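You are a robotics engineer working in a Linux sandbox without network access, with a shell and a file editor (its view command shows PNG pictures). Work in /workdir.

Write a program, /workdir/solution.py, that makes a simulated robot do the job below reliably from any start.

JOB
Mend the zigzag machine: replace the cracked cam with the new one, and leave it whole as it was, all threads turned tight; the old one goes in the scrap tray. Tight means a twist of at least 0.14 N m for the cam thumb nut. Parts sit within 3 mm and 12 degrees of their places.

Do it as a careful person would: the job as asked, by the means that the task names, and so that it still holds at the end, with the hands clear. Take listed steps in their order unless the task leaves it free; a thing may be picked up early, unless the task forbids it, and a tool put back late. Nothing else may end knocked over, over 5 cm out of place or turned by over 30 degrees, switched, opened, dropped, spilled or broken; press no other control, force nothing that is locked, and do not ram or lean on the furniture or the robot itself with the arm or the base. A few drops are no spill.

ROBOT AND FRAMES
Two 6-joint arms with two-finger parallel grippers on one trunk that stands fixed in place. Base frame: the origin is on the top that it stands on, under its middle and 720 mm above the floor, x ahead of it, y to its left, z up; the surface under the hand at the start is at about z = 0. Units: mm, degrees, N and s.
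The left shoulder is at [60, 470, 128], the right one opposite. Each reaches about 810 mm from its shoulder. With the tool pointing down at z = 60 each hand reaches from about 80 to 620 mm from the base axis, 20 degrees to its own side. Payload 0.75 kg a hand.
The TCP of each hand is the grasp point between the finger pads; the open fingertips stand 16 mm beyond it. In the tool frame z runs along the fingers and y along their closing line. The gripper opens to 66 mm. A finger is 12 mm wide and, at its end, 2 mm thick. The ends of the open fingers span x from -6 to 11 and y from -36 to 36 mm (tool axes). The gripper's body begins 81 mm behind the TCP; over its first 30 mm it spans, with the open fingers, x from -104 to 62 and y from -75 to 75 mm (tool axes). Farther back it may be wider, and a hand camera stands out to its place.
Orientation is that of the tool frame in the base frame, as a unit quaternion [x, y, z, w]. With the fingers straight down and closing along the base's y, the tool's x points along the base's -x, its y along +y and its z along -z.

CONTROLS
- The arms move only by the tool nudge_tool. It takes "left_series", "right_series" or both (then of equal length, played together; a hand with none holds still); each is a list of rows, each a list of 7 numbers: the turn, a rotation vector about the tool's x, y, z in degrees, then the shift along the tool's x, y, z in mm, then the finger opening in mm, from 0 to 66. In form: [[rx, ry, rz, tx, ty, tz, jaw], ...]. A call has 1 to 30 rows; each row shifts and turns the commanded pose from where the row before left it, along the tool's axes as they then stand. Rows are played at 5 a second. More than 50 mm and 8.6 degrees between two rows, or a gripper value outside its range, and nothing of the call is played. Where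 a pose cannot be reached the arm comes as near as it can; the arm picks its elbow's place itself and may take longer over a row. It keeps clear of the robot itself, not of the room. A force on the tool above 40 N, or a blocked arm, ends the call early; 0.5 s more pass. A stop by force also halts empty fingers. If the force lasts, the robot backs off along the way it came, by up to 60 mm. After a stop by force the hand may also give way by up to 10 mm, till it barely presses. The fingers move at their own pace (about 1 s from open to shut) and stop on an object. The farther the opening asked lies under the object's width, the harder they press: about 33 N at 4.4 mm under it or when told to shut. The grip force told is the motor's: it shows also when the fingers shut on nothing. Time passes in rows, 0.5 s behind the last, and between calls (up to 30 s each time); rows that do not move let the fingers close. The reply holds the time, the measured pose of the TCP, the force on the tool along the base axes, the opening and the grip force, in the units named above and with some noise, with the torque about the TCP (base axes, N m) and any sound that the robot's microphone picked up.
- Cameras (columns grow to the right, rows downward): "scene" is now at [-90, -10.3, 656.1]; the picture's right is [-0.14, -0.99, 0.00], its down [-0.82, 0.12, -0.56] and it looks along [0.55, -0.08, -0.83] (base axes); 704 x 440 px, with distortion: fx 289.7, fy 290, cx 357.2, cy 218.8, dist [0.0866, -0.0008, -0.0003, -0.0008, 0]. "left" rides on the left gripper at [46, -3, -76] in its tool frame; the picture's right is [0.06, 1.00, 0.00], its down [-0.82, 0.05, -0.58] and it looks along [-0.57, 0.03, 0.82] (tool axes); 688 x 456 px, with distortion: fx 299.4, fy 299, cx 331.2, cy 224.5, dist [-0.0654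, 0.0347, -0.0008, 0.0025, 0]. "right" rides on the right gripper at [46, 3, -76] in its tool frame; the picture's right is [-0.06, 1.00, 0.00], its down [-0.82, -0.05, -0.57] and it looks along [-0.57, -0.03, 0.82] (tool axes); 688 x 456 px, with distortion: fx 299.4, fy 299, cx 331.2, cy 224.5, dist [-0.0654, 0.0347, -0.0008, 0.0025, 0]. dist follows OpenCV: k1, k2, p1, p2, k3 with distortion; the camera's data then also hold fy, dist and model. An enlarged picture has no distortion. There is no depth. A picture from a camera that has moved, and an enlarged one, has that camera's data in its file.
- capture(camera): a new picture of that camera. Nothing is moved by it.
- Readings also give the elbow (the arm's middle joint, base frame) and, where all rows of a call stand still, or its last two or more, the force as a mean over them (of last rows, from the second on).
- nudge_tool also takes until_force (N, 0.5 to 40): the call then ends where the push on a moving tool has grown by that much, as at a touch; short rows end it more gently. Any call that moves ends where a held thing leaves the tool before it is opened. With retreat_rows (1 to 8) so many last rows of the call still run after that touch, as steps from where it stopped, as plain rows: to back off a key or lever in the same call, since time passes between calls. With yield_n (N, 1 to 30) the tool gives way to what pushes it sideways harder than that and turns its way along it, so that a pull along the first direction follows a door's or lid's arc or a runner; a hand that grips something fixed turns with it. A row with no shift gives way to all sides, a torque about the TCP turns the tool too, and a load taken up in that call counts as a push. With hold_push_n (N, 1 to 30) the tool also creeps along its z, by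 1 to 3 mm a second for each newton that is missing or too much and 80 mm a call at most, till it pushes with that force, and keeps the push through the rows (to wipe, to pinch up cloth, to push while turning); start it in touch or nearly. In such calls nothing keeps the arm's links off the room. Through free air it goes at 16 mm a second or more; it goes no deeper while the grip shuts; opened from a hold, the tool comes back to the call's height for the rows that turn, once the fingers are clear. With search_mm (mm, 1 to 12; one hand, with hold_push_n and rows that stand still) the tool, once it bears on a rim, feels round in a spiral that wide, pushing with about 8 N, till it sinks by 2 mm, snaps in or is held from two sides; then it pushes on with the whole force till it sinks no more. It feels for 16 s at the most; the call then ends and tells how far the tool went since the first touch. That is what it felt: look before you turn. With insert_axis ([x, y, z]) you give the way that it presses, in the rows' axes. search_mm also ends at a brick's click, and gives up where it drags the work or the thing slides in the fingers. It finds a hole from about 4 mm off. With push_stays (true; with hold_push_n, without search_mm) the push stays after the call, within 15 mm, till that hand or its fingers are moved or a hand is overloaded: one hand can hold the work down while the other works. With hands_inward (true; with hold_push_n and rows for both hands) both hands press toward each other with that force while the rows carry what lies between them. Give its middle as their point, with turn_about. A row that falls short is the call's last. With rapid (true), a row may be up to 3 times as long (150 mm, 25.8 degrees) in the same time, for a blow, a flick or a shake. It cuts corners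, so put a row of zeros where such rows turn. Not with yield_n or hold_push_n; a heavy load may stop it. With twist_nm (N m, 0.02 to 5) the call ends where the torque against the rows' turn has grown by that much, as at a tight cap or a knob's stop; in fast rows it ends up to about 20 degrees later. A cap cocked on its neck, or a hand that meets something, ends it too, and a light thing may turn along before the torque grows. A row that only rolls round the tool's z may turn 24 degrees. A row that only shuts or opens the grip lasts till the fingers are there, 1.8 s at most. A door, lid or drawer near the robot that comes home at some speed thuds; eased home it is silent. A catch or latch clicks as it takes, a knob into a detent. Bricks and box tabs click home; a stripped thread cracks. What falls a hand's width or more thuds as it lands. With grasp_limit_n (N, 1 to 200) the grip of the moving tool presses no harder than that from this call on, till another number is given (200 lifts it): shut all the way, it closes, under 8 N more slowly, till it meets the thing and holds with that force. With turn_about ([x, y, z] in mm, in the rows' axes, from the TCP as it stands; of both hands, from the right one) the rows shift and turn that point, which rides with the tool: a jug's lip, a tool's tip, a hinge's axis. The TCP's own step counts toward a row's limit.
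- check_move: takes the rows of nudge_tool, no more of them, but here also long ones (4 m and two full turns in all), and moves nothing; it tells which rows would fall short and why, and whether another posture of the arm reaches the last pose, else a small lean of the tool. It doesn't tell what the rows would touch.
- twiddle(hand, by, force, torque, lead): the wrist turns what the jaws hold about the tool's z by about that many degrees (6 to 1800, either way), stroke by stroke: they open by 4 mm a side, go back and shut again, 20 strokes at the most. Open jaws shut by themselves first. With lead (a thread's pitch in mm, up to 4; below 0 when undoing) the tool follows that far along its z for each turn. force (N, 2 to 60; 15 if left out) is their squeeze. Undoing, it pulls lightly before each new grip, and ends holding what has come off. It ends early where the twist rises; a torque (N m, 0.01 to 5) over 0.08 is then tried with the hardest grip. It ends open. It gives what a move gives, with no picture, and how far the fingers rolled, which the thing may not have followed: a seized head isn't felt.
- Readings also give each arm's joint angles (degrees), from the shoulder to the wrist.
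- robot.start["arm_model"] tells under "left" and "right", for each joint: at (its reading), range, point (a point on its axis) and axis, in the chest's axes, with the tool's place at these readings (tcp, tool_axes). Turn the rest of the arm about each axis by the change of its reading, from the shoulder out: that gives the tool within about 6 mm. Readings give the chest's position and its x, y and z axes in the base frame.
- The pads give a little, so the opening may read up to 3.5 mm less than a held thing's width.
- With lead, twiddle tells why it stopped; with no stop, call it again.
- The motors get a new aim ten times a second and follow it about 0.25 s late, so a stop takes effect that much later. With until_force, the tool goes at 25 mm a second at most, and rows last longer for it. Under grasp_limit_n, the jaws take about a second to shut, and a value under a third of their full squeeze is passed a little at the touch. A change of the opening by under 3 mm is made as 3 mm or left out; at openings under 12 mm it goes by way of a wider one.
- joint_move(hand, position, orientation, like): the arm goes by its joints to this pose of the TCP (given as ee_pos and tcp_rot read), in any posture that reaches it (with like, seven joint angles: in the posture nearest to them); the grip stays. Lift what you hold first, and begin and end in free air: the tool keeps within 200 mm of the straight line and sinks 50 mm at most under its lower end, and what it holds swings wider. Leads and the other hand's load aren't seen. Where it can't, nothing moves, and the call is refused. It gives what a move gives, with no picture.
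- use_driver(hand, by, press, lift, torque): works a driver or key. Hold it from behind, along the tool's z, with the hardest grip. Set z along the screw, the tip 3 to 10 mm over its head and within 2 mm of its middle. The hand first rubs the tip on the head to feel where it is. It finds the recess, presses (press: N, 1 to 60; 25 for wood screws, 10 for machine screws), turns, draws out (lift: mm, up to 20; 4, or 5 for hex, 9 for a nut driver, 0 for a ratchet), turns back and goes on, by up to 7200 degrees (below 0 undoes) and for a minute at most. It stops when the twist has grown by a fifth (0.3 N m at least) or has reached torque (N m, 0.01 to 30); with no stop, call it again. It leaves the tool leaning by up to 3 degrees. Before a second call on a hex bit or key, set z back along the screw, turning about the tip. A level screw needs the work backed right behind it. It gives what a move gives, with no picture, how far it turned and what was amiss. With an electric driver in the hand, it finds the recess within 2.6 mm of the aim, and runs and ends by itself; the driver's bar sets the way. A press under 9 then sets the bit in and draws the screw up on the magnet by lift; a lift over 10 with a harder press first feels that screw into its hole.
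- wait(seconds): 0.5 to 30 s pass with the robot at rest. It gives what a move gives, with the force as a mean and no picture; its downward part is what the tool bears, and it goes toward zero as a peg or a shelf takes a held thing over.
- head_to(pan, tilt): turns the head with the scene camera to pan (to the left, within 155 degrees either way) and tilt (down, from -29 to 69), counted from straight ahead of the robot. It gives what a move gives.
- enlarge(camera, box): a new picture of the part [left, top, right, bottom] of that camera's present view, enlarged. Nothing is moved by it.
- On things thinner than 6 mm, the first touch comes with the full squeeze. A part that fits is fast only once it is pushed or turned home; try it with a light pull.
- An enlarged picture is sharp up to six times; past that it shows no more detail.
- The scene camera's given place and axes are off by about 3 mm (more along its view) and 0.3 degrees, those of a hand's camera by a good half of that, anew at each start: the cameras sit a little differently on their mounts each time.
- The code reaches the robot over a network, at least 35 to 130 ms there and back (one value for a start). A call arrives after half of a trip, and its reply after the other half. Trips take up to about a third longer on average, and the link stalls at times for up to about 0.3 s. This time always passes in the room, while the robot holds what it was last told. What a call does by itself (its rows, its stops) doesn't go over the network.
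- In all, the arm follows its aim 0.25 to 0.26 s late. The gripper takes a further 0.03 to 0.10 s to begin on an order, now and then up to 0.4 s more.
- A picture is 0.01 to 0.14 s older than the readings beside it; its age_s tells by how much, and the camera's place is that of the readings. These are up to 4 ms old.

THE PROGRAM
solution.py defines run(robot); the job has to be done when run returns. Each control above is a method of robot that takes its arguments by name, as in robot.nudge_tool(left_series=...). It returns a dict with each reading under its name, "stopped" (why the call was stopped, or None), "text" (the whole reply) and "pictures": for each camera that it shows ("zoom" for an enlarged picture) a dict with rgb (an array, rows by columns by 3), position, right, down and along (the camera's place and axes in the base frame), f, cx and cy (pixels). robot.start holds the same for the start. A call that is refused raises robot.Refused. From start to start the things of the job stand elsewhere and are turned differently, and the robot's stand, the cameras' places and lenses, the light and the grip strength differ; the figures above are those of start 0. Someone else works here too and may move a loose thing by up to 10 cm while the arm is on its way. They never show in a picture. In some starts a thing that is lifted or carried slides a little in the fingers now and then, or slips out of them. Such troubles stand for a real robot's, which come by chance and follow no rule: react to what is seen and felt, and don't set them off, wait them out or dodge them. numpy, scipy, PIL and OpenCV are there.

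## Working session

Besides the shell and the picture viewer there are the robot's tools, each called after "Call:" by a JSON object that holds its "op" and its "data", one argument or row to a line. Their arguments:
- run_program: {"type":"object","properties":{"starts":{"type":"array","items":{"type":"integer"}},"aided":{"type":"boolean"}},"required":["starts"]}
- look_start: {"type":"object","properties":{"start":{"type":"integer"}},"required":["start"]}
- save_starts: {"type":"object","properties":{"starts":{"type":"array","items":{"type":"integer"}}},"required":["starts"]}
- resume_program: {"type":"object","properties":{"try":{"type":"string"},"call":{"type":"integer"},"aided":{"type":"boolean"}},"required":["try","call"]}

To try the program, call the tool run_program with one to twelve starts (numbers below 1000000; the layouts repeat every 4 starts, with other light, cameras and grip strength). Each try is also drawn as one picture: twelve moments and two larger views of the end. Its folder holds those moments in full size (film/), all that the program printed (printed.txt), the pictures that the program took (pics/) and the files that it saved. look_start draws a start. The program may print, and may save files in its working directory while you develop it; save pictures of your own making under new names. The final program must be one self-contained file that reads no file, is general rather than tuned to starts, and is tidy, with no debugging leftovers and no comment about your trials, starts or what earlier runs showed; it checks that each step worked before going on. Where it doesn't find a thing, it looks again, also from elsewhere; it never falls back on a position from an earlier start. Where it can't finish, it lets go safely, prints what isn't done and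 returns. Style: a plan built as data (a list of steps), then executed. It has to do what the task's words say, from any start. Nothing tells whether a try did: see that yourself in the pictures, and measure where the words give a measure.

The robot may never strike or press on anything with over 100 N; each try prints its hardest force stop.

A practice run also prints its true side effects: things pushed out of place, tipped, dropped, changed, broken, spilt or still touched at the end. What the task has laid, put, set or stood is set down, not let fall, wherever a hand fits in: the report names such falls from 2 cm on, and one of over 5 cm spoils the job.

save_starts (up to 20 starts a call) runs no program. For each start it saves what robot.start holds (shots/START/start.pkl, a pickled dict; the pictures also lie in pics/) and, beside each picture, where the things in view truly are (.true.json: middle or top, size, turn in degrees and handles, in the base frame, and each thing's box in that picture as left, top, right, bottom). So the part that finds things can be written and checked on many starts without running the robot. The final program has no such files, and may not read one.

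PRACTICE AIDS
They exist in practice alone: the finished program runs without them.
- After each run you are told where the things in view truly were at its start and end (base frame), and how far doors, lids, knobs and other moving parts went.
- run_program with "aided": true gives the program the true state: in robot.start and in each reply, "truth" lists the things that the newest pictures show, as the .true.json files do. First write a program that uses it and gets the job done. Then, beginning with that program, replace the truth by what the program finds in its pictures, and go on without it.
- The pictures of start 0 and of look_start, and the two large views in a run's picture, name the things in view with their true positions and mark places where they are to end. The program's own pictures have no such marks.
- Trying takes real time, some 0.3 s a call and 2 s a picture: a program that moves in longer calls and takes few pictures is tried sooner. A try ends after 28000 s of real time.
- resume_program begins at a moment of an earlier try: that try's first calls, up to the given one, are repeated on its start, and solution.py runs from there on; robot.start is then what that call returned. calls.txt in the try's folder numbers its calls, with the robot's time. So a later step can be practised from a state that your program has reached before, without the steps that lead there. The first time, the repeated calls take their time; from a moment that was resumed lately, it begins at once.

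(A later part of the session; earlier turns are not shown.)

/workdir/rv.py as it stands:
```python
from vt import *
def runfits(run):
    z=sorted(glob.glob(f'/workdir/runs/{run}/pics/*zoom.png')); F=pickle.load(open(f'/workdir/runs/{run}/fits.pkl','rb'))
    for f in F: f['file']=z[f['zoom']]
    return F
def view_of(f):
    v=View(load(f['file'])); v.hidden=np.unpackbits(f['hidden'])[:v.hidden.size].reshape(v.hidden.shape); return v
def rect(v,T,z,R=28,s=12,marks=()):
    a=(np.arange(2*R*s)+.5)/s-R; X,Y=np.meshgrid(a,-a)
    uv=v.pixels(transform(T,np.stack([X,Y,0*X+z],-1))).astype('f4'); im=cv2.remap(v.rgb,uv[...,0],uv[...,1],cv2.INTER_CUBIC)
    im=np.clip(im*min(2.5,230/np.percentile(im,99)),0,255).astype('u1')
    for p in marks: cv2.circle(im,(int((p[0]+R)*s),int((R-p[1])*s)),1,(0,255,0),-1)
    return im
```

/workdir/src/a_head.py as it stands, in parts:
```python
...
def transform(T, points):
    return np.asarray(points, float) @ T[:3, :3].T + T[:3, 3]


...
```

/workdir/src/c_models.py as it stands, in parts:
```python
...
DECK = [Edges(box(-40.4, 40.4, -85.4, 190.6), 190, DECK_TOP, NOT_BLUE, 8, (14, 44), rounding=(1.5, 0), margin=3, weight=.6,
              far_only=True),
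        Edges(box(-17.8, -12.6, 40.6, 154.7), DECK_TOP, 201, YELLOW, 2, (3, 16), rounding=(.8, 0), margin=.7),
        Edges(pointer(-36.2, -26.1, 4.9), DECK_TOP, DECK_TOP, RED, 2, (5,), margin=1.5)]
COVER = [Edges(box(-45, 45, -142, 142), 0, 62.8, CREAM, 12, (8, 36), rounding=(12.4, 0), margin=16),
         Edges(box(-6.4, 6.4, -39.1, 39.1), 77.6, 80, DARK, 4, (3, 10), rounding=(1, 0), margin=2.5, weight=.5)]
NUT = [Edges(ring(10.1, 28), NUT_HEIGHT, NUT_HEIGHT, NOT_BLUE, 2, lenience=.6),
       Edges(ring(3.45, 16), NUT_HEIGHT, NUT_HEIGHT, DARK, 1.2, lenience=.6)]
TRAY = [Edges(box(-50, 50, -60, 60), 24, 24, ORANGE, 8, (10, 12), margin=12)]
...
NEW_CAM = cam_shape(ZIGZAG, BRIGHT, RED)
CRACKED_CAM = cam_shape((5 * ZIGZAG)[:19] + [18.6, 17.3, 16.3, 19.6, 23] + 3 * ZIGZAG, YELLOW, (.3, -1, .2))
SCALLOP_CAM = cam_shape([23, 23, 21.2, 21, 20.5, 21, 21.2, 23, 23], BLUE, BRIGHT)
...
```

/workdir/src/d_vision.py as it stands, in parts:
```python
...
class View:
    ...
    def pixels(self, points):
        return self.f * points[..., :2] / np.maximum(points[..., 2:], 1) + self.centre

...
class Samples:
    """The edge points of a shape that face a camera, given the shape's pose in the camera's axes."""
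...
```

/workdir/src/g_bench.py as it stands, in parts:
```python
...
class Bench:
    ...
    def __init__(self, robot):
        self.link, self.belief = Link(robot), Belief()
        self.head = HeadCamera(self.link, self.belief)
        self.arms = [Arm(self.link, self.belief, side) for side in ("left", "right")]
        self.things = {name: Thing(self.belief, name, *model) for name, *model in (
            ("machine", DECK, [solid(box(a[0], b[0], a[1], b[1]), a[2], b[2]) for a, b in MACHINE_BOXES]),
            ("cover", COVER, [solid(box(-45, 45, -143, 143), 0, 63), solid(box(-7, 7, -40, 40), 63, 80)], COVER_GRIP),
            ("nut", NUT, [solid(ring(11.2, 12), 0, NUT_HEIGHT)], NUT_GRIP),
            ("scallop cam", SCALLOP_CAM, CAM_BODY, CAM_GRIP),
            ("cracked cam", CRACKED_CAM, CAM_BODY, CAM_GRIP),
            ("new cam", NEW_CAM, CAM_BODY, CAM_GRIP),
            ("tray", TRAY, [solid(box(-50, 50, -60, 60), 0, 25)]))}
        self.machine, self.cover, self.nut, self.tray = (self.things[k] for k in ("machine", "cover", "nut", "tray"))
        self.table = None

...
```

```bash
cd /workdir; cat vt.py; cat > show.py <<'E'
from rv import *
import sys
SH={'cover':COVER,'machine':DECK,'nut':NUT,'scallop cam':SCALLOP_CAM,'cracked cam':CRACKED_CAM,'new cam':NEW_CAM,'tray':TRAY}
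ims=[]
for a in sys.argv[1:]:
    run,i=a.split(':'); f=runfits(run)[int(i)]; v=view_of(f)
    im=np.clip(v.rgb*min(2.5,240/np.percentile(v.rgb,99)),0,255); im[v.hidden>0]=im[v.hidden>0]*.7+(40,0,40); im=np.ascontiguousarray(im.astype('u1'))
    for T,col in ((f['guess'],(255,0,0)),(f['pose'],(0,255,0))):
        for p in v.pixels(transform(T,Samples(SH[f['thing']],T).points)): cv2.circle(im,(int(p[0]),int(p[1])),1,col,-1)
    cv2.putText(im,f"{a} {f['thing']} {f['support']:.2f}",(5,15),0,.5,(255,255,0)); ims.append(cv2.copyMakeBorder(im,0,456-im.shape[0],0,704-im.shape[1],0))
if len(ims)%2 and len(ims)>1: ims.append(0*ims[0])
cv2.imwrite('/tmp/s.png',(np.vstack([np.hstack(ims[k:k+2]) for k in range(0,len(ims),2)]))[...,::-1])
E
grep -h "tray by right" runs/02[35]_start*/log.txt | cut -c1-100; python3 show.py 025_start11:66 025_start12:$(grep -m1 "tray by right" runs/025_start12/log.txt | sed 's/.*see#\([0-9]*\).*/\1/')
```

```text
from tl import *
import os
for f in('a_head','b_shapes','c_models','d_vision'):
    if os.path.exists(f'/workdir/src/{f}.py'): exec(open(f'/workdir/src/{f}.py').read())
def overlay(view,shape,T,s=1,crop=None):
    im=cv2.resize(view.rgb.astype('u1'),None,fx=s,fy=s,interpolation=cv2.INTER_CUBIC)
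    S=Samples(shape,T); shown,found,off,n=nearest_edges(view,S,T,2.5); U=view.pixels(transform(T,S.points))
    for u,a,b,o in zip(U,shown,found,off):
        if abs(u).max()<3000: cv2.circle(im,tuple(int(v) for v in (u+.5)*s),1,(0,255,0) if b and abs(o)<1.5 else (255,0,255) if a else (90,90,0),-1)
    return im
def bundle(items,make,p0,sig,iters=3,verbose=True):
    """items: list of (view,guess,cov,T); make(p)->shape. Refines p and the poses."""
    names=list(sig); p=dict(p0); Ts=[it[3] for it in items]
    for it in range(iters):
        A=np.diag([1/sig[k]**2 for k in names]); b=-A@np.array([p[k]-p0[k] for k in names]); res=[]
        shape=make(p); var=[make({**p,k:p[k]+.02}) for k in names]
        for i,(view,guess,cov,_) in enumerate(items):
            fit=Fit(view,shape,guess,cov,to_vector(inverse(guess)@Ts[i])); T=Ts[i]=fit.pose
            S=Samples(shape,T); shown,found,off,n=nearest_edges(view,S,T,3)
            X=transform(T,S.points); pull=(view.f/X[:,2:]*np.c_[n,-(n*X[:,:2]).sum(1)/X[:,2]])@T[:3,:3]
            J=np.c_[pull,np.radians(np.cross(S.points,pull))]; eye=inverse(T)[:3,3]; K=[]
            for v in var:
                pts=[e.seen_from(eye)[0] for e in v]; d=(np.array([pts[g][k] for g,k in zip(S.group,S.number)])-S.points)/.02
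                d[abs(d).max(1)>5]=0; K.append((pull*d).sum(1))
            K=np.array(K).T; w=found*S.weight/(1+(off/1.2)**2)**2*4; Wi=np.linalg.inv(cov)
            H=np.linalg.inv(J.T@(J*w[:,None])+Wi); B=K.T@(J*w[:,None])
            A+=K.T@(K*w[:,None])-B@H@B.T; b+=K.T@(w*off)-B@H@(J.T@(w*off)-Wi@fit.step); res.append((fit.support,np.median(abs(off[found]))))
        d=np.linalg.solve(A,b)
        for k,x in zip(names,d): p[k]+=float(x)
        if verbose and it==iters-1: print({k:(round(p[k],2),round(float(s),2)) for k,s in zip(names,np.sqrt(np.diag(np.linalg.inv(A))))},'support,res',np.mean(res,0),'min',np.min(res,0))
    return p,Ts
def undist(c):
    c=dict(c)
    if 'dist' in c:
        K=np.array([[c['f'],0,c['cx']],[0,c['fy'],c['cy']],[0,0,1]]); K2=K.copy(); K2[1,1]=c['f']
        c['rgb']=cv2.undistort(c['rgb'],K,np.array(c['dist'],float),None,K2)
    return c
def camcov(T,st,sr):
    "covariance, in the object's axes, of camera errors"
    J=derivative(lambda x:inverse(from_vector(x))@T,np.zeros(6)); return J@np.diag([st**2]*3+[sr**2]*3)@J.T
[192]   see#66 tray by right: ok  sup 1.00 n 17 sh [1.] step [-3.3  2.4  1.1  0.2  0.1  0.7] m2 1.4 
[180]   see#65 tray by right: ok  sup 1.00 n 17 sh [1.] step [-3.2  0.9 -1.8 -0.   0.2  0.3] m2 1.3 
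[184]   see#66 tray by right: ok  sup 1.00 n 17 sh [1.] step [-4.2  2.7  2.   0.3  0.2  0.6] m2 2.3 
[215]   see#74 tray by right: ok  sup 1.00 n 16 sh [1.] step [-1.8  1.9  1.3  0.2  0.1  0.1] m2 0.6 
[185]   see#65 tray by right: ok  sup 1.00 n 18 sh [1.] step [ 1.1  1.3 -2.   0.  -0.   0.4] m2 1.4 
[186]   see#65 tray by right: ok  sup 1.00 n 18 sh [1.] step [-0.8  1.1 -1.1  0.   0.1  0.2] m2 0.5 
[196]   see#66 tray by right: BAD sup 0.29 n 5 sh [0.29] step [ 0.8  0.4  0.3  0.1 -0.1 -0.1] m2 0.1
[229]   see#80 tray by right: ok  sup 1.00 n 21 sh [1.] step [ 0.   2.5 -0.5  0.1 -0.  -0.1] m2 0.8 
[187]   see#65 tray by right: ok  sup 1.00 n 18 sh [1.] step [ 0.8 -0.5 -3.9 -0.2  0.1  0.2] m2 2.3 
[177]   see#65 tray by right: ok  sup 1.00 n 15 sh [1.] step [-1.6  0.  -0.9 -0.   0.1  0.1] m2 0.3 
[186]   see#66 tray by right: ok  sup 1.00 n 18 sh [1.] step [-1.2  2.6  2.4  0.3 -0.   0.7] m2 1.0 
[195]   see#66 tray by right: ok  sup 1.00 n 15 sh [1.] step [-4.5  1.8  1.9  0.3  0.2  0.1] m2 2.3 
[191]   see#65 tray by right: ok  sup 1.00 n 20 sh [1.] step [ 1.2  0.8 -1.6 -0.1 -0.1  0.4] m2 0.9 
[185]   see#65 tray by right: ok  sup 1.00 n 19 sh [1.] step [-1.3  0.7 -0.4  0.   0.1  0.2] m2 0.2 
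[189]   see#66 tray by right: ok  sup 1.00 n 17 sh [1.] step [-4.3  1.8  0.4  0.1  0.2  0.7] m2 1.8 
[200]   see#66 tray by right: ok  sup 1.00 n 17 sh [1.] step [-4.9  2.4  1.5  0.2  0.3  0.1] m2 2.5 
[202]   see#65 tray by right: ok  sup 1.00 n 17 sh [1.] step [ 1.8  0.2 -1.5 -0.1 -0.1  0.5] m2 0.8 
[188]   see#65 tray by right: ok  sup 1.00 n 18 sh [1.] step [-2.7  2.6  0.3  0.2  0.2  0.1] m2 1.1 
```

View /tmp/s.png

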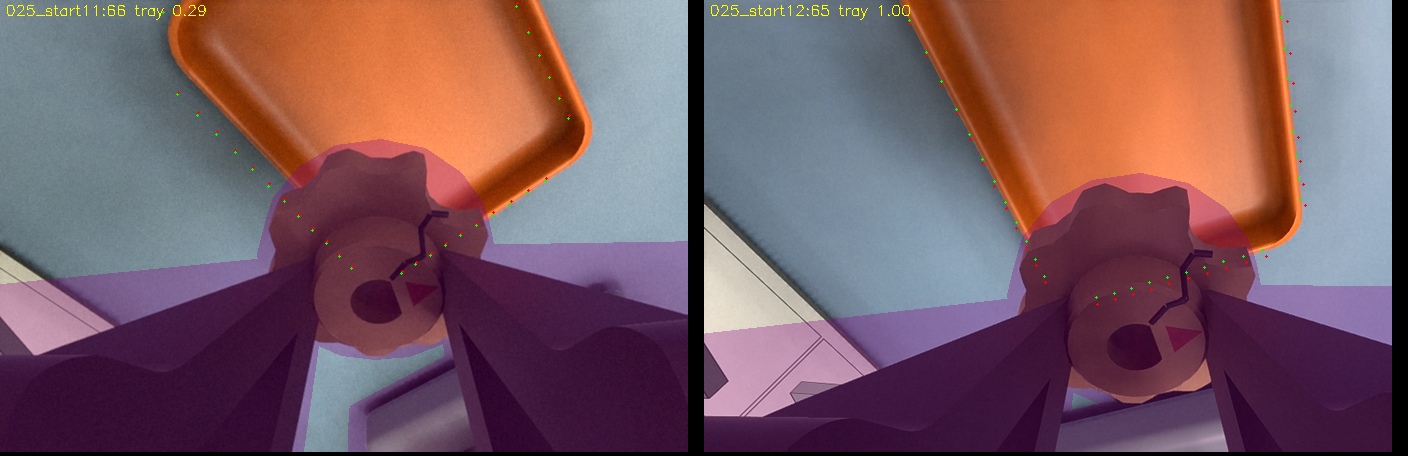

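```bash
cd /workdir && wc -l src/*.py dev/*.py && cat src/a_head.py src/f_arm.py
```

```text
   81 src/a_head.py
   72 src/b_shapes.py
   66 src/c_models.py
  174 src/d_vision.py
   76 src/e_belief.py
  298 src/f_arm.py
  201 src/g_bench.py
  221 src/h_hands.py
  347 src/i_job.py
   51 dev/base0.py
  110 dev/hooks.py
   28 dev/kin.py
   28 dev/t1.py
   40 dev/t2.py
   41 dev/t3.py
   25 dev/t4.py
   81 dev/t5.py
   24 dev/t6.py
   21 dev/t7.py
 1985 total
"""Mend the zigzag machine: swap the cracked cam for the new one and close the machine again.

Lengths are in mm and angles in degrees. A pose is a 4 x 4 matrix; a thing's origin is the middle of
its foot, with z up. The arms' readings are some degrees off, so every picture of a known shape is
also used to calibrate the camera and the arm that took it.
"""
from collections import namedtuple

import cv2
import numpy as np
from scipy import ndimage
from scipy.spatial.transform import Rotation


# ---------------------------------------------------------------------------- poses

def pose(place=(0, 0, 0), axes=None):
    T = np.eye(4)
    T[:3, 3] = place
    if axes is not None:
        T[:3, :3] = axes
    return T


def from_vector(x):
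    """The pose with shift x[:3] and rotation vector x[3:]."""
    return pose(x[:3], cv2.Rodrigues(np.radians(np.array(x[3:], float)))[0])


def to_vector(T):
    return np.r_[T[:3, 3], Rotation.from_matrix(T[:3, :3]).as_rotvec(degrees=True)]


def inverse(T):
    return pose(-T[:3, :3].T @ T[:3, 3], T[:3, :3].T)


def transform(T, points):
    return np.asarray(points, float) @ T[:3, :3].T + T[:3, 3]


def upright(x, y, z=0.0, yaw=0.0):
    return from_vector([x, y, z, 0, 0, yaw])


def between(A, B, share):
    """The pose that lies this share of the straight way from A to B."""
    return A @ from_vector(share * to_vector(inverse(A) @ B))


def gap(A, B):
    """How far apart two poses are, in mm and in degrees."""
    return np.linalg.norm(to_vector(inverse(A) @ B).reshape(2, 3), axis=1)


def shifted(T, x=0.0, y=0.0, z=0.0):
    """T moved along the base's axes."""
    return pose((x, y, z)) @ T


def yaw_of(T):
    return np.degrees(np.arctan2(T[1, 0] - T[0, 1], T[0, 0] + T[1, 1]))


def tilt_of(T):
    return np.degrees(np.arccos(np.clip(T[2, 2], -1, 1)))


def wrapped(angle):
    return (angle + 180) % 360 - 180


def unit(v):
    return v / np.linalg.norm(v, axis=-1, keepdims=True)


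def derivative(function, x, step=0.01):
    """How the pose function(x) shifts and turns, in its own axes, with each element of x."""
    back = inverse(function(x))
    return np.array([to_vector(back @ function(x + step * e)) for e in np.eye(len(x))]).T / step


# ---------------------------------------------------------------------------- the robot

class Trouble(Exception):
    """A step did not go as it should."""


class Link:
    """Calls the robot and keeps its newest readings."""

    def __init__(self, robot):
        self.robot, self.readings = robot, dict(robot.start)

    def call(self, control, **arguments):
        try:
            reply = getattr(self.robot, control)(**arguments)
        except self.robot.Refused as refusal:
            raise Trouble(f"{control} was refused: {refusal}") from refusal
        self.readings.update(reply)
        return reply


class Chain:
    """An arm's kinematics, over the six joints that turn."""

    def __init__(self, model, chest):
        self.turning = np.linalg.norm(model["axis"], axis=1) > .5
        self.at, self.limits, points, axes = (np.array(model[k], float)[self.turning] for k in ("at", "range", "point", "axis"))
        self.points, self.axes = transform(chest, points), unit(axes) @ chest[:3, :3].T
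        self.tool = chest @ pose(model["tcp"], Rotation.from_matrix(np.transpose(model["tool_axes"])).as_matrix())

    def links(self, joints):
        """How each link has moved from the model's posture."""
        moves = [np.eye(4)]
        for point, axis, angle in zip(self.points, self.axes, np.radians(joints - self.at)):
            turn = cv2.Rodrigues(axis * angle)[0]
            moves.append(moves[-1] @ pose(point - turn @ point, turn))
        return np.array(moves[1:])

    def pose(self, joints):
        return self.links(joints)[-1] @ self.tool

    def pivots(self, links):
        return np.einsum("kij,kj->ki", links[:, :3, :3], self.points) + links[:, :3, 3]

    def solve(self, T, joints):
        """The joint angles for the pose T, or as near as it gets, in the posture of the given ones."""
        for _ in range(30):
            links = self.links(joints)
            now, axes = links[-1] @ self.tool, np.einsum("kij,kj->ki", links[:, :3, :3], self.axes)
            J = np.c_[np.radians(np.cross(axes, now[:3, 3] - self.pivots(links))), 4 * axes].T
            miss = np.r_[T[:3, 3] - now[:3, 3], 4 * to_vector(T @ inverse(now))[3:]]
            change = np.linalg.solve(J.T @ J + 1e-3 * np.eye(6), J.T @ miss)
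            joints = np.clip(joints + change * min(1, 20 / (abs(change).max() + 1e-9)), *self.limits.T)
            if abs(change).max() < 1e-3:
                break
        return joints


class Camera:
    def __init__(self, link, name):
        self.link, self.name = link, name
        start = link.robot.start["pictures"][name]
        self.lens, self.size = View(start), np.array(start["rgb"].shape[1::-1])

    def picture(self, points=None, most=5.0):
        """An undistorted view of everything, or enlarged round the given points of the room."""
        middle, zoom = self.size / 2, 1.0
        if points is not None:
            pixels = np.clip(self.lens.pixels(transform(inverse(self.pose()), points)), 0, self.size)
            low, high = pixels.min(0), pixels.max(0)
            middle, zoom = (low + high) / 2, np.clip((self.size / (high - low + 16)).min(), 1, most)
        half = self.size / zoom / 2
        middle = np.clip(middle, half, self.size - half)
        box = np.round(np.r_[middle - half, middle + half]).astype(int).tolist()
        view = View(self.link.call("enlarge", camera=self.name, box=box)["pictures"]["zoom"])
        self.taken_from(view.given)
        return view


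class HeadCamera(Camera):
    def __init__(self, link, belief):
        super().__init__(link, "scene")
        self.belief, self.given = belief, self.lens.given
        belief.forget("scene", (2.5, 2.5, 4, .3, .3, .3))

    def taken_from(self, given):
        self.given = given

    def pose(self):
        return self.given @ from_vector(self.belief["scene"])

    def turn_to(self, point):
        x, y, z = point - self.given[:3, 3]
        self.link.call("head_to", pan=np.degrees(np.arctan2(y, x)), tilt=min(68.0, np.degrees(np.arctan2(-z, np.hypot(x, y)))))
        return self.picture()


class HandCamera(Camera):
    def __init__(self, link, belief, arm):
        super().__init__(link, arm.side)
        self.belief, self.arm = belief, arm
        self.mount = inverse(arm.reading()) @ self.lens.given
        belief.forget(arm.side + " camera", (1.2, 1.2, 2, .2, .2, .2))

    def taken_from(self, given):
        self.arm.note(given @ inverse(self.mount))

    def pose(self):
        return self.arm.pose() @ self.mount @ from_vector(self.belief[self.name + " camera"])


class Arm:
    """One arm. Its poses are the tool's believed true ones; the readings' errors are taken out here."""

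    SLACK = np.array([.22, .55, .45, .15, .2, .25])  # how far friction holds each joint behind its aim
    DRIFT = np.array([.3, .4, .4, .4, .4, .3])       # the part of a reading's error that changes with posture

    def __init__(self, link, belief, side):
        self.link, self.belief, self.side = link, belief, side
        readings = link.readings
        chest = pose(readings["chest position"], Rotation.from_matrix(np.transpose(readings["chest axes"])).as_matrix())
        self.chain = Chain(readings["arm_model"][side], chest)
        self.shoulder = self.chain.points[1]
        self.joints = self.chain.solve(self.reading(), self.chain.at)
        self.home = self.chain.pose(self.joints)
        self.command, self.droop = None, np.array([0, -1., -.5, 0, 0, 0])
        self.jaw = min(66.0, self.opening())
        belief.forget(side + " offsets", (1.5, 1.2, 1.5, 3.5, 2.5, 2.5))
        belief.forget(side + " drift", self.DRIFT)
        belief.forget(side + " stand", (1.5, 1.5, 1.5))
        self.camera = HandCamera(link, belief, self)

    def reading(self):
        readings = self.link.readings
        return pose(readings[self.side + "_ee_pos"], Rotation.from_quat(readings[self.side + "_tcp_rot"]).as_matrix())

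    def opening(self):
        return self.link.readings[self.side + "_opening"]

    def twist(self):
        """The torque that works against a roll of the wrist, its own friction included."""
        return -float(np.dot(self.link.readings[self.side + "_torque"], self.reading()[:3, 2]))

    def wrist(self):
        """How far the wrist is rolled about the tool's z."""
        return self.joints[5] * np.sign(self.chain.axes[5] @ self.chain.tool[:3, 2])

    def note(self, reading):
        joints = self.chain.solve(reading, np.array(self.link.readings[self.side + "_joint angles"])[self.chain.turning])
        self.belief.forget(self.side + " drift", self.DRIFT, np.exp(-np.linalg.norm(joints - self.joints) / 200))
        self.joints = joints

    def errors(self):
        return self.belief[self.side + " offsets"] + self.belief[self.side + " drift"]

    def pose_at(self, joints):
        return shifted(self.chain.pose(joints + self.errors()), *self.belief[self.side + " stand"])

    def pose(self):
        return self.pose_at(self.joints)

    def joints_for(self, T, near):
        """The joint readings with which the tool truly is at T."""
        return self.chain.solve(shifted(T, *-self.belief[self.side + " stand"]), near + self.errors()) - self.errors()

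    def bearing(self, point):
        return np.degrees(np.arctan2(*(point - self.shoulder)[1::-1]))

    def posture(self, T):
        """The joint readings for T, or None where T is out of easy reach."""
        joints = self.joints_for(T, np.array([self.bearing(T[:3, 3]) * self.chain.axes[0, 2], 0, 90, 0, 90, 0]))
        margins = np.minimum(joints - self.chain.limits[:, 0], self.chain.limits[:, 1] - joints)
        return joints if gap(self.pose_at(joints), T).max() < .2 and (margins > (5, 5, 15, 5, 4, 35)).all() and joints[4] > 15 else None

    def do(self, control, **arguments):
        """A call after which the commanded pose is no longer known."""
        reply = self.link.call(control, **arguments)
        self.command = None
        self.note(self.reading())
        return reply

    def find_command(self):
        """In free air, sets the commanded pose to a known one that leaves the tool where it is."""
        aim = self.chain.pose(self.joints + self.droop)
        self.do("joint_move", hand=self.side, position=aim[:3, 3].tolist(), like=self.link.readings[self.side + "_joint angles"],
                orientation=Rotation.from_matrix(aim[:3, :3]).as_quat().tolist())
        self.command = aim

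    def nudge(self, rows, **limits):
        """Plays rows of a turn and a shift; tells why they were stopped, if they were."""
        command = self.command
        series = [[*map(float, row), self.jaw] for row in rows]
        reply = self.do("nudge_tool", **{self.side + "_series": series}, **limits)
        stopped = reply["stopped"] or ("a pose is out of reach" if "out of reach" in reply["text"] else None)
        if command is not None and not stopped:
            for row in series:
                command = command @ from_vector(row[3:6] + row[:3])
            self.command = command
        return stopped

    def play(self, aims):
        """Commands these joint angles one after the other."""
        if self.command is None:
            self.command = self.chain.pose(self.joints + self.droop)
        command, rows = self.command, []
        for aim in map(self.chain.pose, aims):
            count = int(max(gap(command, aim) / (48, 8.4))) + 1
            for goal in [between(command, aim, (k + 1) / count) for k in range(count)]:
                rows.append(np.roll(to_vector(inverse(command) @ goal), 3))
                command = goal
        for first in range(0, len(rows), 30):
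            stopped = self.nudge(rows[first:first + 30])
            if stopped:
                raise Trouble(f"the {self.side} arm was stopped: {stopped}")

    def aim(self, goal, start):
        """The command that brings the joints from start to goal against gravity and friction."""
        return goal + self.droop + .9 * self.SLACK * np.clip((goal - start) / .1, -1, 1)

    def glide(self, *path, step=25.0):
        """Moves along straight lines through these poses."""
        start, joints, aims = self.pose(), self.joints, []
        for end in path:
            count = int(max(gap(start, end) / (step, 6))) + 1
            for k in range(count):
                T = between(start, end, (k + 1) / count)
                goal = self.joints_for(T, joints)
                if gap(self.pose_at(goal), T).max() > 15:
                    raise Trouble(f"the {self.side} arm does not reach {T[:3, 3].round()}")
                aims.append(self.aim(goal, joints))
                joints = goal
            start = end
        self.play(aims + aims[-1:] * 2)

    def raised(self, T, level):
        """T with its fingertips at least at this level, leaning outward as far as the reach asks."""
        tips = (T @ TIPS)[:3, 3]
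        T, tips = shifted(T, z=max(level - tips[2], 0)), np.r_[tips[:2], max(level, tips[2])]
        heading = upright(*tips, self.bearing(tips))
        for lean in range(0, 46, 3):
            leaning = heading @ from_vector([0, 0, 0, 0, -lean, 0]) @ inverse(heading) @ T
            if self.posture(leaning) is not None:
                return leaning
        raise Trouble(f"the {self.side} arm does not reach over {tips.round()}")

    def travel(self, goal, level):
        """Goes up to a level, across and down to the goal."""
        if abs(self.wrist()) > 130:
            self.glide(shifted(self.pose(), z=np.clip(level - (self.pose() @ TIPS)[2, 3], 0, 20)), step=8)
            self.roll(-self.wrist())
        up, over = self.raised(self.pose(), level), self.raised(goal, level)
        across = []
        for share in np.linspace(0, 1, 7):
            T = self.pose_at(self.posture(up) + share * (self.posture(over) - self.posture(up))) @ TIPS
            across.append(pose((up @ TIPS + share * (over - up) @ TIPS)[:3, 3], T[:3, :3]) @ inverse(TIPS))
        self.glide(*across, goal)

    def trim(self, T, learning=.2):
        """A small correction toward T, made mostly by the wrist, whose joints stick least."""
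        miss = self.joints_for(T, self.joints) - self.joints
        J = derivative(lambda joints: self.chain.pose(joints) @ TIPS, self.joints) / np.c_[[.2, .2, .6, .3, .3, .3]]
        goal = self.joints + np.linalg.solve(J.T @ J + np.diag([100, 150, 40, 1, 1, 1]), J.T @ J @ miss)
        self.play([self.aim(goal, self.joints)] * 3)
        self.droop = np.clip(self.droop + learning * np.clip(goal - self.joints, -1, 1), -2.5, 2.5)

    def miss(self, T):
        """How far the fingertips are from where T has them: sideways, in height, and in degrees."""
        x, y, z = (self.pose() @ TIPS - T @ TIPS)[:3, 3]
        return np.array([np.hypot(x, y), abs(z), gap(self.pose(), T)[1]])

    def settle(self, T, within=(1.0, 1.5, 1.2), tries=8):
        """In free air, corrects till the tool is this near to T."""
        for _ in range(tries):
            if (self.miss(T) < within).all():
                return True
            self.trim(T)
        return (self.miss(T) < within).all()

    def roll(self, angle, pace=22.0, **limits):
        """Rolls the wrist alone by this angle about the tool's z; tells why it stopped short, if it did."""
        count = int(abs(angle) / pace) + 1
        return self.nudge([[0, 0, angle / count, 0, 0, 0]] * count + [[0] * 6], **limits)

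    def set_jaw(self, opening):
        self.jaw = opening
        self.nudge([[0] * 6] * 2)
        return self.opening()


DOWN = from_vector([0, 0, 0, 0, 180, 0])
TIPS = pose((0, 0, TIP))


def pointing_down(azimuth, lean=0.0):
    """The tool's axes with its camera looking toward the azimuth and its fingers leaning that way."""
    return from_vector([0, 0, 0, 0, 0, azimuth]) @ from_vector([0, 0, 0, 0, -lean, 0]) @ DOWN
```

```bash
cd /workdir && cat src/h_hands.py
```

```text
# ---------------------------------------------------------------------------- handling things

def grip_pose(grip, heading, lean):
    """The tool's pose in the axes of a thing that it holds."""
    return pose((0, 0, grip.height)) @ pointing_down(heading, lean) @ pose((-grip.ahead, 0, -TIP))


class Hands:
    """Chooses arms and grips, and picks things up and sets them down."""

    def __init__(self, bench):
        self.bench, self.belief = bench, bench.belief

    # ------------------------------------------------------------------------ choosing

    def effort(self, arm, T, heights):
        """How awkward a tool pose is for the arm; infinite where it is out of reach or would hit something."""
        table, tips = self.bench.table, (T @ TIPS)[:3, 3]
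        radius = np.linalg.norm(tips[:2] - arm.shoulder[:2])
        hand = np.vstack([tips + share * (transform(T, HAND_POINTS) - tips) for share in (.5, .75, 1)])
        if not 150 < radius < 620 or (hand[:, 2] < heights[0][table.cells(hand)] + 10).any():
            return np.inf
        joints = arm.posture(T)
        if joints is None or arm.posture(shifted(T, z=10)) is None:
            return np.inf
        elbow, wrist = arm.chain.pivots(arm.chain.links(joints))[[2, 4]]
        forearm = np.linspace(elbow, wrist, 8)[2:]
        if (forearm[:, 2] < heights[1][table.cells(forearm)] + 45).any():
            return np.inf
        crowding = (hand[:, 2] < heights[1][table.cells(hand)] + 10).mean()
        return (joints[5] / 60) ** 2 + (joints[3] / 30) ** 2 + (radius / 400) ** 2 + (50 / joints[2]) ** 2 + 30 * crowding

    def choose(self, thing, targets, arms=None, leans=None):
        """The arm, the grip and the target pose with which a thing is best moved, or None."""
        stack = [other for other in self.bench.known() if other.carrier is self.bench.machine and other is not self.bench.cover]
        heights = [self.bench.table.heights([thing] + stack, margin) for margin in (10, 32)]
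        options = []
        for arm in arms or self.bench.arms:
            for rank, lean in enumerate(leans or thing.grip.leans):
                for heading in thing.grip.headings:
                    grip = grip_pose(thing.grip, heading, lean)
                    options.append((rank + self.effort(arm, thing.pose() @ grip, heights), arm, grip))
        if thing.carrier in self.bench.arms:
            options = [(0, thing.carrier, inverse(thing.local()))]
        least, best = np.inf, None
        for first, arm, grip in sorted(options, key=lambda option: option[0]):
            for target in targets if first + 1 < least else ():
                total = first + self.effort(arm, target @ grip, heights)
                if total < least:
                    least, best = total, (arm, grip, target)
        return best

    def free_places(self, thing, arm):
        """Poses on the bare table, well apart from everything else, where the arm could leave the thing."""
        table, long = self.bench.table, thing is self.bench.cover
        places = grid(np.arange(172, 600, 16), np.arange(-560, 560, 16), [0], np.arange(-90, 90, 15) if long else [0])
        room, radius = table.room(), np.linalg.norm(places[:, :2] - arm.shoulder[:2], axis=1)
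        if long:
            along = np.c_[-np.sin(np.radians(places[:, 3])), np.cos(np.radians(places[:, 3]))]
            spare = np.min([room[table.cells(places[:, :2] + k * along)] for k in range(-110, 111, 22)], 0) - 52
            cost = ((radius - 440) / 80) ** 2 + (places[:, 3] / 40) ** 2 - np.minimum(spare, 40) / 8
        else:
            spare, way = room[table.cells(places)] - 30, np.linalg.norm(places[:, :3] - self.bench.machine.top(), axis=1)
            cost = ((radius - 320) / 80) ** 2 + way / 100 - np.minimum(spare, 40) / 10
        cost[spare < 5] = np.inf
        for _ in range(8):
            if np.isfinite(cost.min()):
                x, y, z, yaw = places[cost.argmin()]
                cost[np.linalg.norm(places[:, :2] - (x, y), axis=1) < 50] = np.inf
                yield [upright(x, y, z, yaw + turn) for turn in range(0, 360, 180 if long else 20)]

    def choose_aside(self, thing, arms, leans=None):
        """Like choose, with a free place on the table as the target."""
        for arm in [thing.carrier] if thing.carrier in arms else arms:
            for targets in self.free_places(thing, arm):
                choice = self.choose(thing, targets, [arm], leans)
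                if choice:
                    return choice
        raise Trouble(f"no hand can bring the {thing.name} to a free place")

    # ------------------------------------------------------------------------ moving

    def load(self, arm):
        return next((thing for thing in self.bench.known() if thing.carrier is arm), None)

    def level(self, arm):
        """The height at which the fingertips and their load pass over everything."""
        load = self.load(arm)
        tops = [thing.top()[2] for thing in self.bench.known() if thing is not load]
        return max(tops + [STUD_TOP + 5]) + 25 + (load.grip.height if load else 0)

    def travel(self, arm, goal):
        arm.travel(goal, self.level(arm))
        if gap(arm.pose(), goal)[0] > 20:
            arm.find_command()
            raise Trouble(f"the {arm.side} arm does not arrive where it is sent")
        arm.settle(goal, (2.5, 3.5, 2), 3)

    def rest(self, arm):
        for _ in range(2):
            if gap(arm.pose(), arm.home)[0] > 30:
                arm.travel(arm.home, self.level(arm))
                arm.find_command()

    def peer(self, thing):
        """Looks for a lost thing with the hand cameras, which see behind the machine too."""
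        for arm in self.bench.arms:
            for x, y in ((380, 130), (330, 380), (130, 230)):
                point = np.array([x, y * np.sign(arm.shoulder[1]), 0])
                over = upright(*point[:2], 300, arm.bearing(point)) @ pose((-40, 0, 0)) @ pointing_down(0, -10) @ inverse(TIPS)
                arm.jaw = 66
                arm.travel(arm.raised(over, 0), self.level(arm))
                if self.bench.search_near(arm.camera, thing, point, 170):
                    self.rest(arm)
                    return True
            self.rest(arm)
        return False

    def holding(self, thing, target):
        """The tool pose at which the held thing is at the target."""
        return target @ inverse(thing.local())

    def grips(self, arm, thing):
        return abs(arm.opening() - thing.grip.width) < 2.5

    def check_hold(self, thing):
        """Looks how the thing lies in the fingers now."""
        arm = thing.carrier
        if not self.grips(arm, thing):
            raise Trouble(f"the {thing.name} is not in the fingers as it should be")
        self.belief.loosen(thing.name, .4 * np.array(IN_HAND))
        if not self.bench.see(arm.camera, thing):
            self.belief.loosen(thing.name, 3 * np.array(IN_HAND))
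            if not self.bench.see(arm.camera, thing):
                raise Trouble(f"the {thing.name} does not show in the fingers")

    def reach_for(self, arm, thing, grip):
        """Brings the open fingers round a thing, looking at it on the way."""
        bench = self.bench
        arm.jaw = thing.grip.opening
        self.travel(arm, arm.raised(thing.pose() @ grip, thing.top()[2] + 45))
        for height in (thing.height - thing.grip.height + 12, 0, None):
            if thing.carrier is bench.machine and thing is not bench.cover:
                bench.see(arm.camera, bench.machine)
            if not bench.see(arm.camera, thing):
                thing.lose()
                raise Trouble(f"the {thing.name} is not where it was")
            if height is not None:
                goal = shifted(thing.pose() @ grip, z=height)
                arm.glide(goal, step=6)
                arm.settle(goal, (1.5, 3, 1.5) if height else (1.2, 1.5, 1.5), 6)
        if not arm.settle(thing.pose() @ grip, (2.5, 3, 3)):
            raise Trouble(f"the fingers do not get round the {thing.name}")

    def grasp(self, arm, thing):
        opening = arm.set_jaw(0)
        if not self.grips(arm, thing):
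            arm.set_jaw(thing.grip.opening + 6)
            raise Trouble(f"the fingers shut to {opening} mm on the {thing.name}")

    def take_over(self, arm, thing):
        self.grasp(arm, thing)
        thing.put(arm, inverse(arm.pose()) @ thing.pose(), (1, 1, .5, .7, .7, 2))
        self.check_hold(thing)

    def lift(self, thing):
        """Draws a held thing straight up till it is clear of the table or of the spindle."""
        arm, start = thing.carrier, thing.pose()
        height = start[2, 3] + 20 if start[2, 3] < DECK_TOP - 30 else STUD_TOP + (20 if thing is self.bench.cover else 9)
        for extra in (0, 6, 12):
            if thing.pose()[2, 3] < height - 5:
                arm.glide(self.holding(thing, shifted(start, z=height + extra - start[2, 3])), step=6)
        if thing.pose()[2, 3] < height - 5:
            raise Trouble(f"the {thing.name} does not come up")

    def press(self, thing, target, depth):
        """Lowers a held thing as if to this depth under the target; tells how high over the target it stays."""
        thing.carrier.glide(self.holding(thing, shifted(target, z=-depth)), step=3)
        return thing.pose()[2, 3] - target[2, 3]

    def wiggle(self, thing, target, depth, swing=4.0):
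        """Like press, but slides the thing to and fro on what it bears on, so that it can drop in."""
        off = unit(thing.pose()[:2, 3] - target[:2, 3])
        across = off[::-1] * (1, -1)
        path = [shifted(target, *swing * way, -depth) for way in (-off, 0 * off, across, -across, 0 * off, off, 0 * off)]
        thing.carrier.glide(*(self.holding(thing, T) for T in path), step=2)
        return thing.pose()[2, 3] - target[2, 3]

    def let_go(self, thing, carrier, sigma):
        """Opens the fingers round a thing that now bears on its carrier, and draws back."""
        arm, T = thing.carrier, thing.pose()
        arm.glide(arm.pose())
        arm.set_jaw(thing.grip.opening)
        T = upright(*T[:3, 3], yaw_of(T))
        thing.put(carrier, inverse(carrier.pose()) @ T if carrier else T, sigma)
        arm.glide(arm.raised(arm.pose(), thing.top()[2] + 25), step=8)

    def set_down(self, thing, target):
        """Sets a held thing down at the target, feeling for the surface; tells whether it then shows there."""
        arm = thing.carrier
        self.belief.loosen(thing.name, IN_HAND)
        self.bench.see(arm.camera, thing)
        arm.glide(self.holding(thing, shifted(target, z=6)), step=8)
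        for depth in (5, 10, 15):
            height = self.press(thing, target, depth)
            if height > 3 - depth:
                break
        if height > 12:
            raise Trouble(f"the {thing.name} does not get down to where it is to be left")
        self.let_go(thing, None, ON_TABLE)
        thing.anchor[2, 3] = target[2, 3]
        return self.bench.see(arm.camera, thing)

    def leave(self, thing, target):
        """Carries a held thing to a place on the table and sets it down there."""
        self.bench.table.give_up(target[:3, 3])
        self.travel(thing.carrier, self.holding(thing, shifted(target, z=25)))
        if not self.set_down(thing, target):
            raise Trouble(f"the {thing.name} does not show where it was set down")
```

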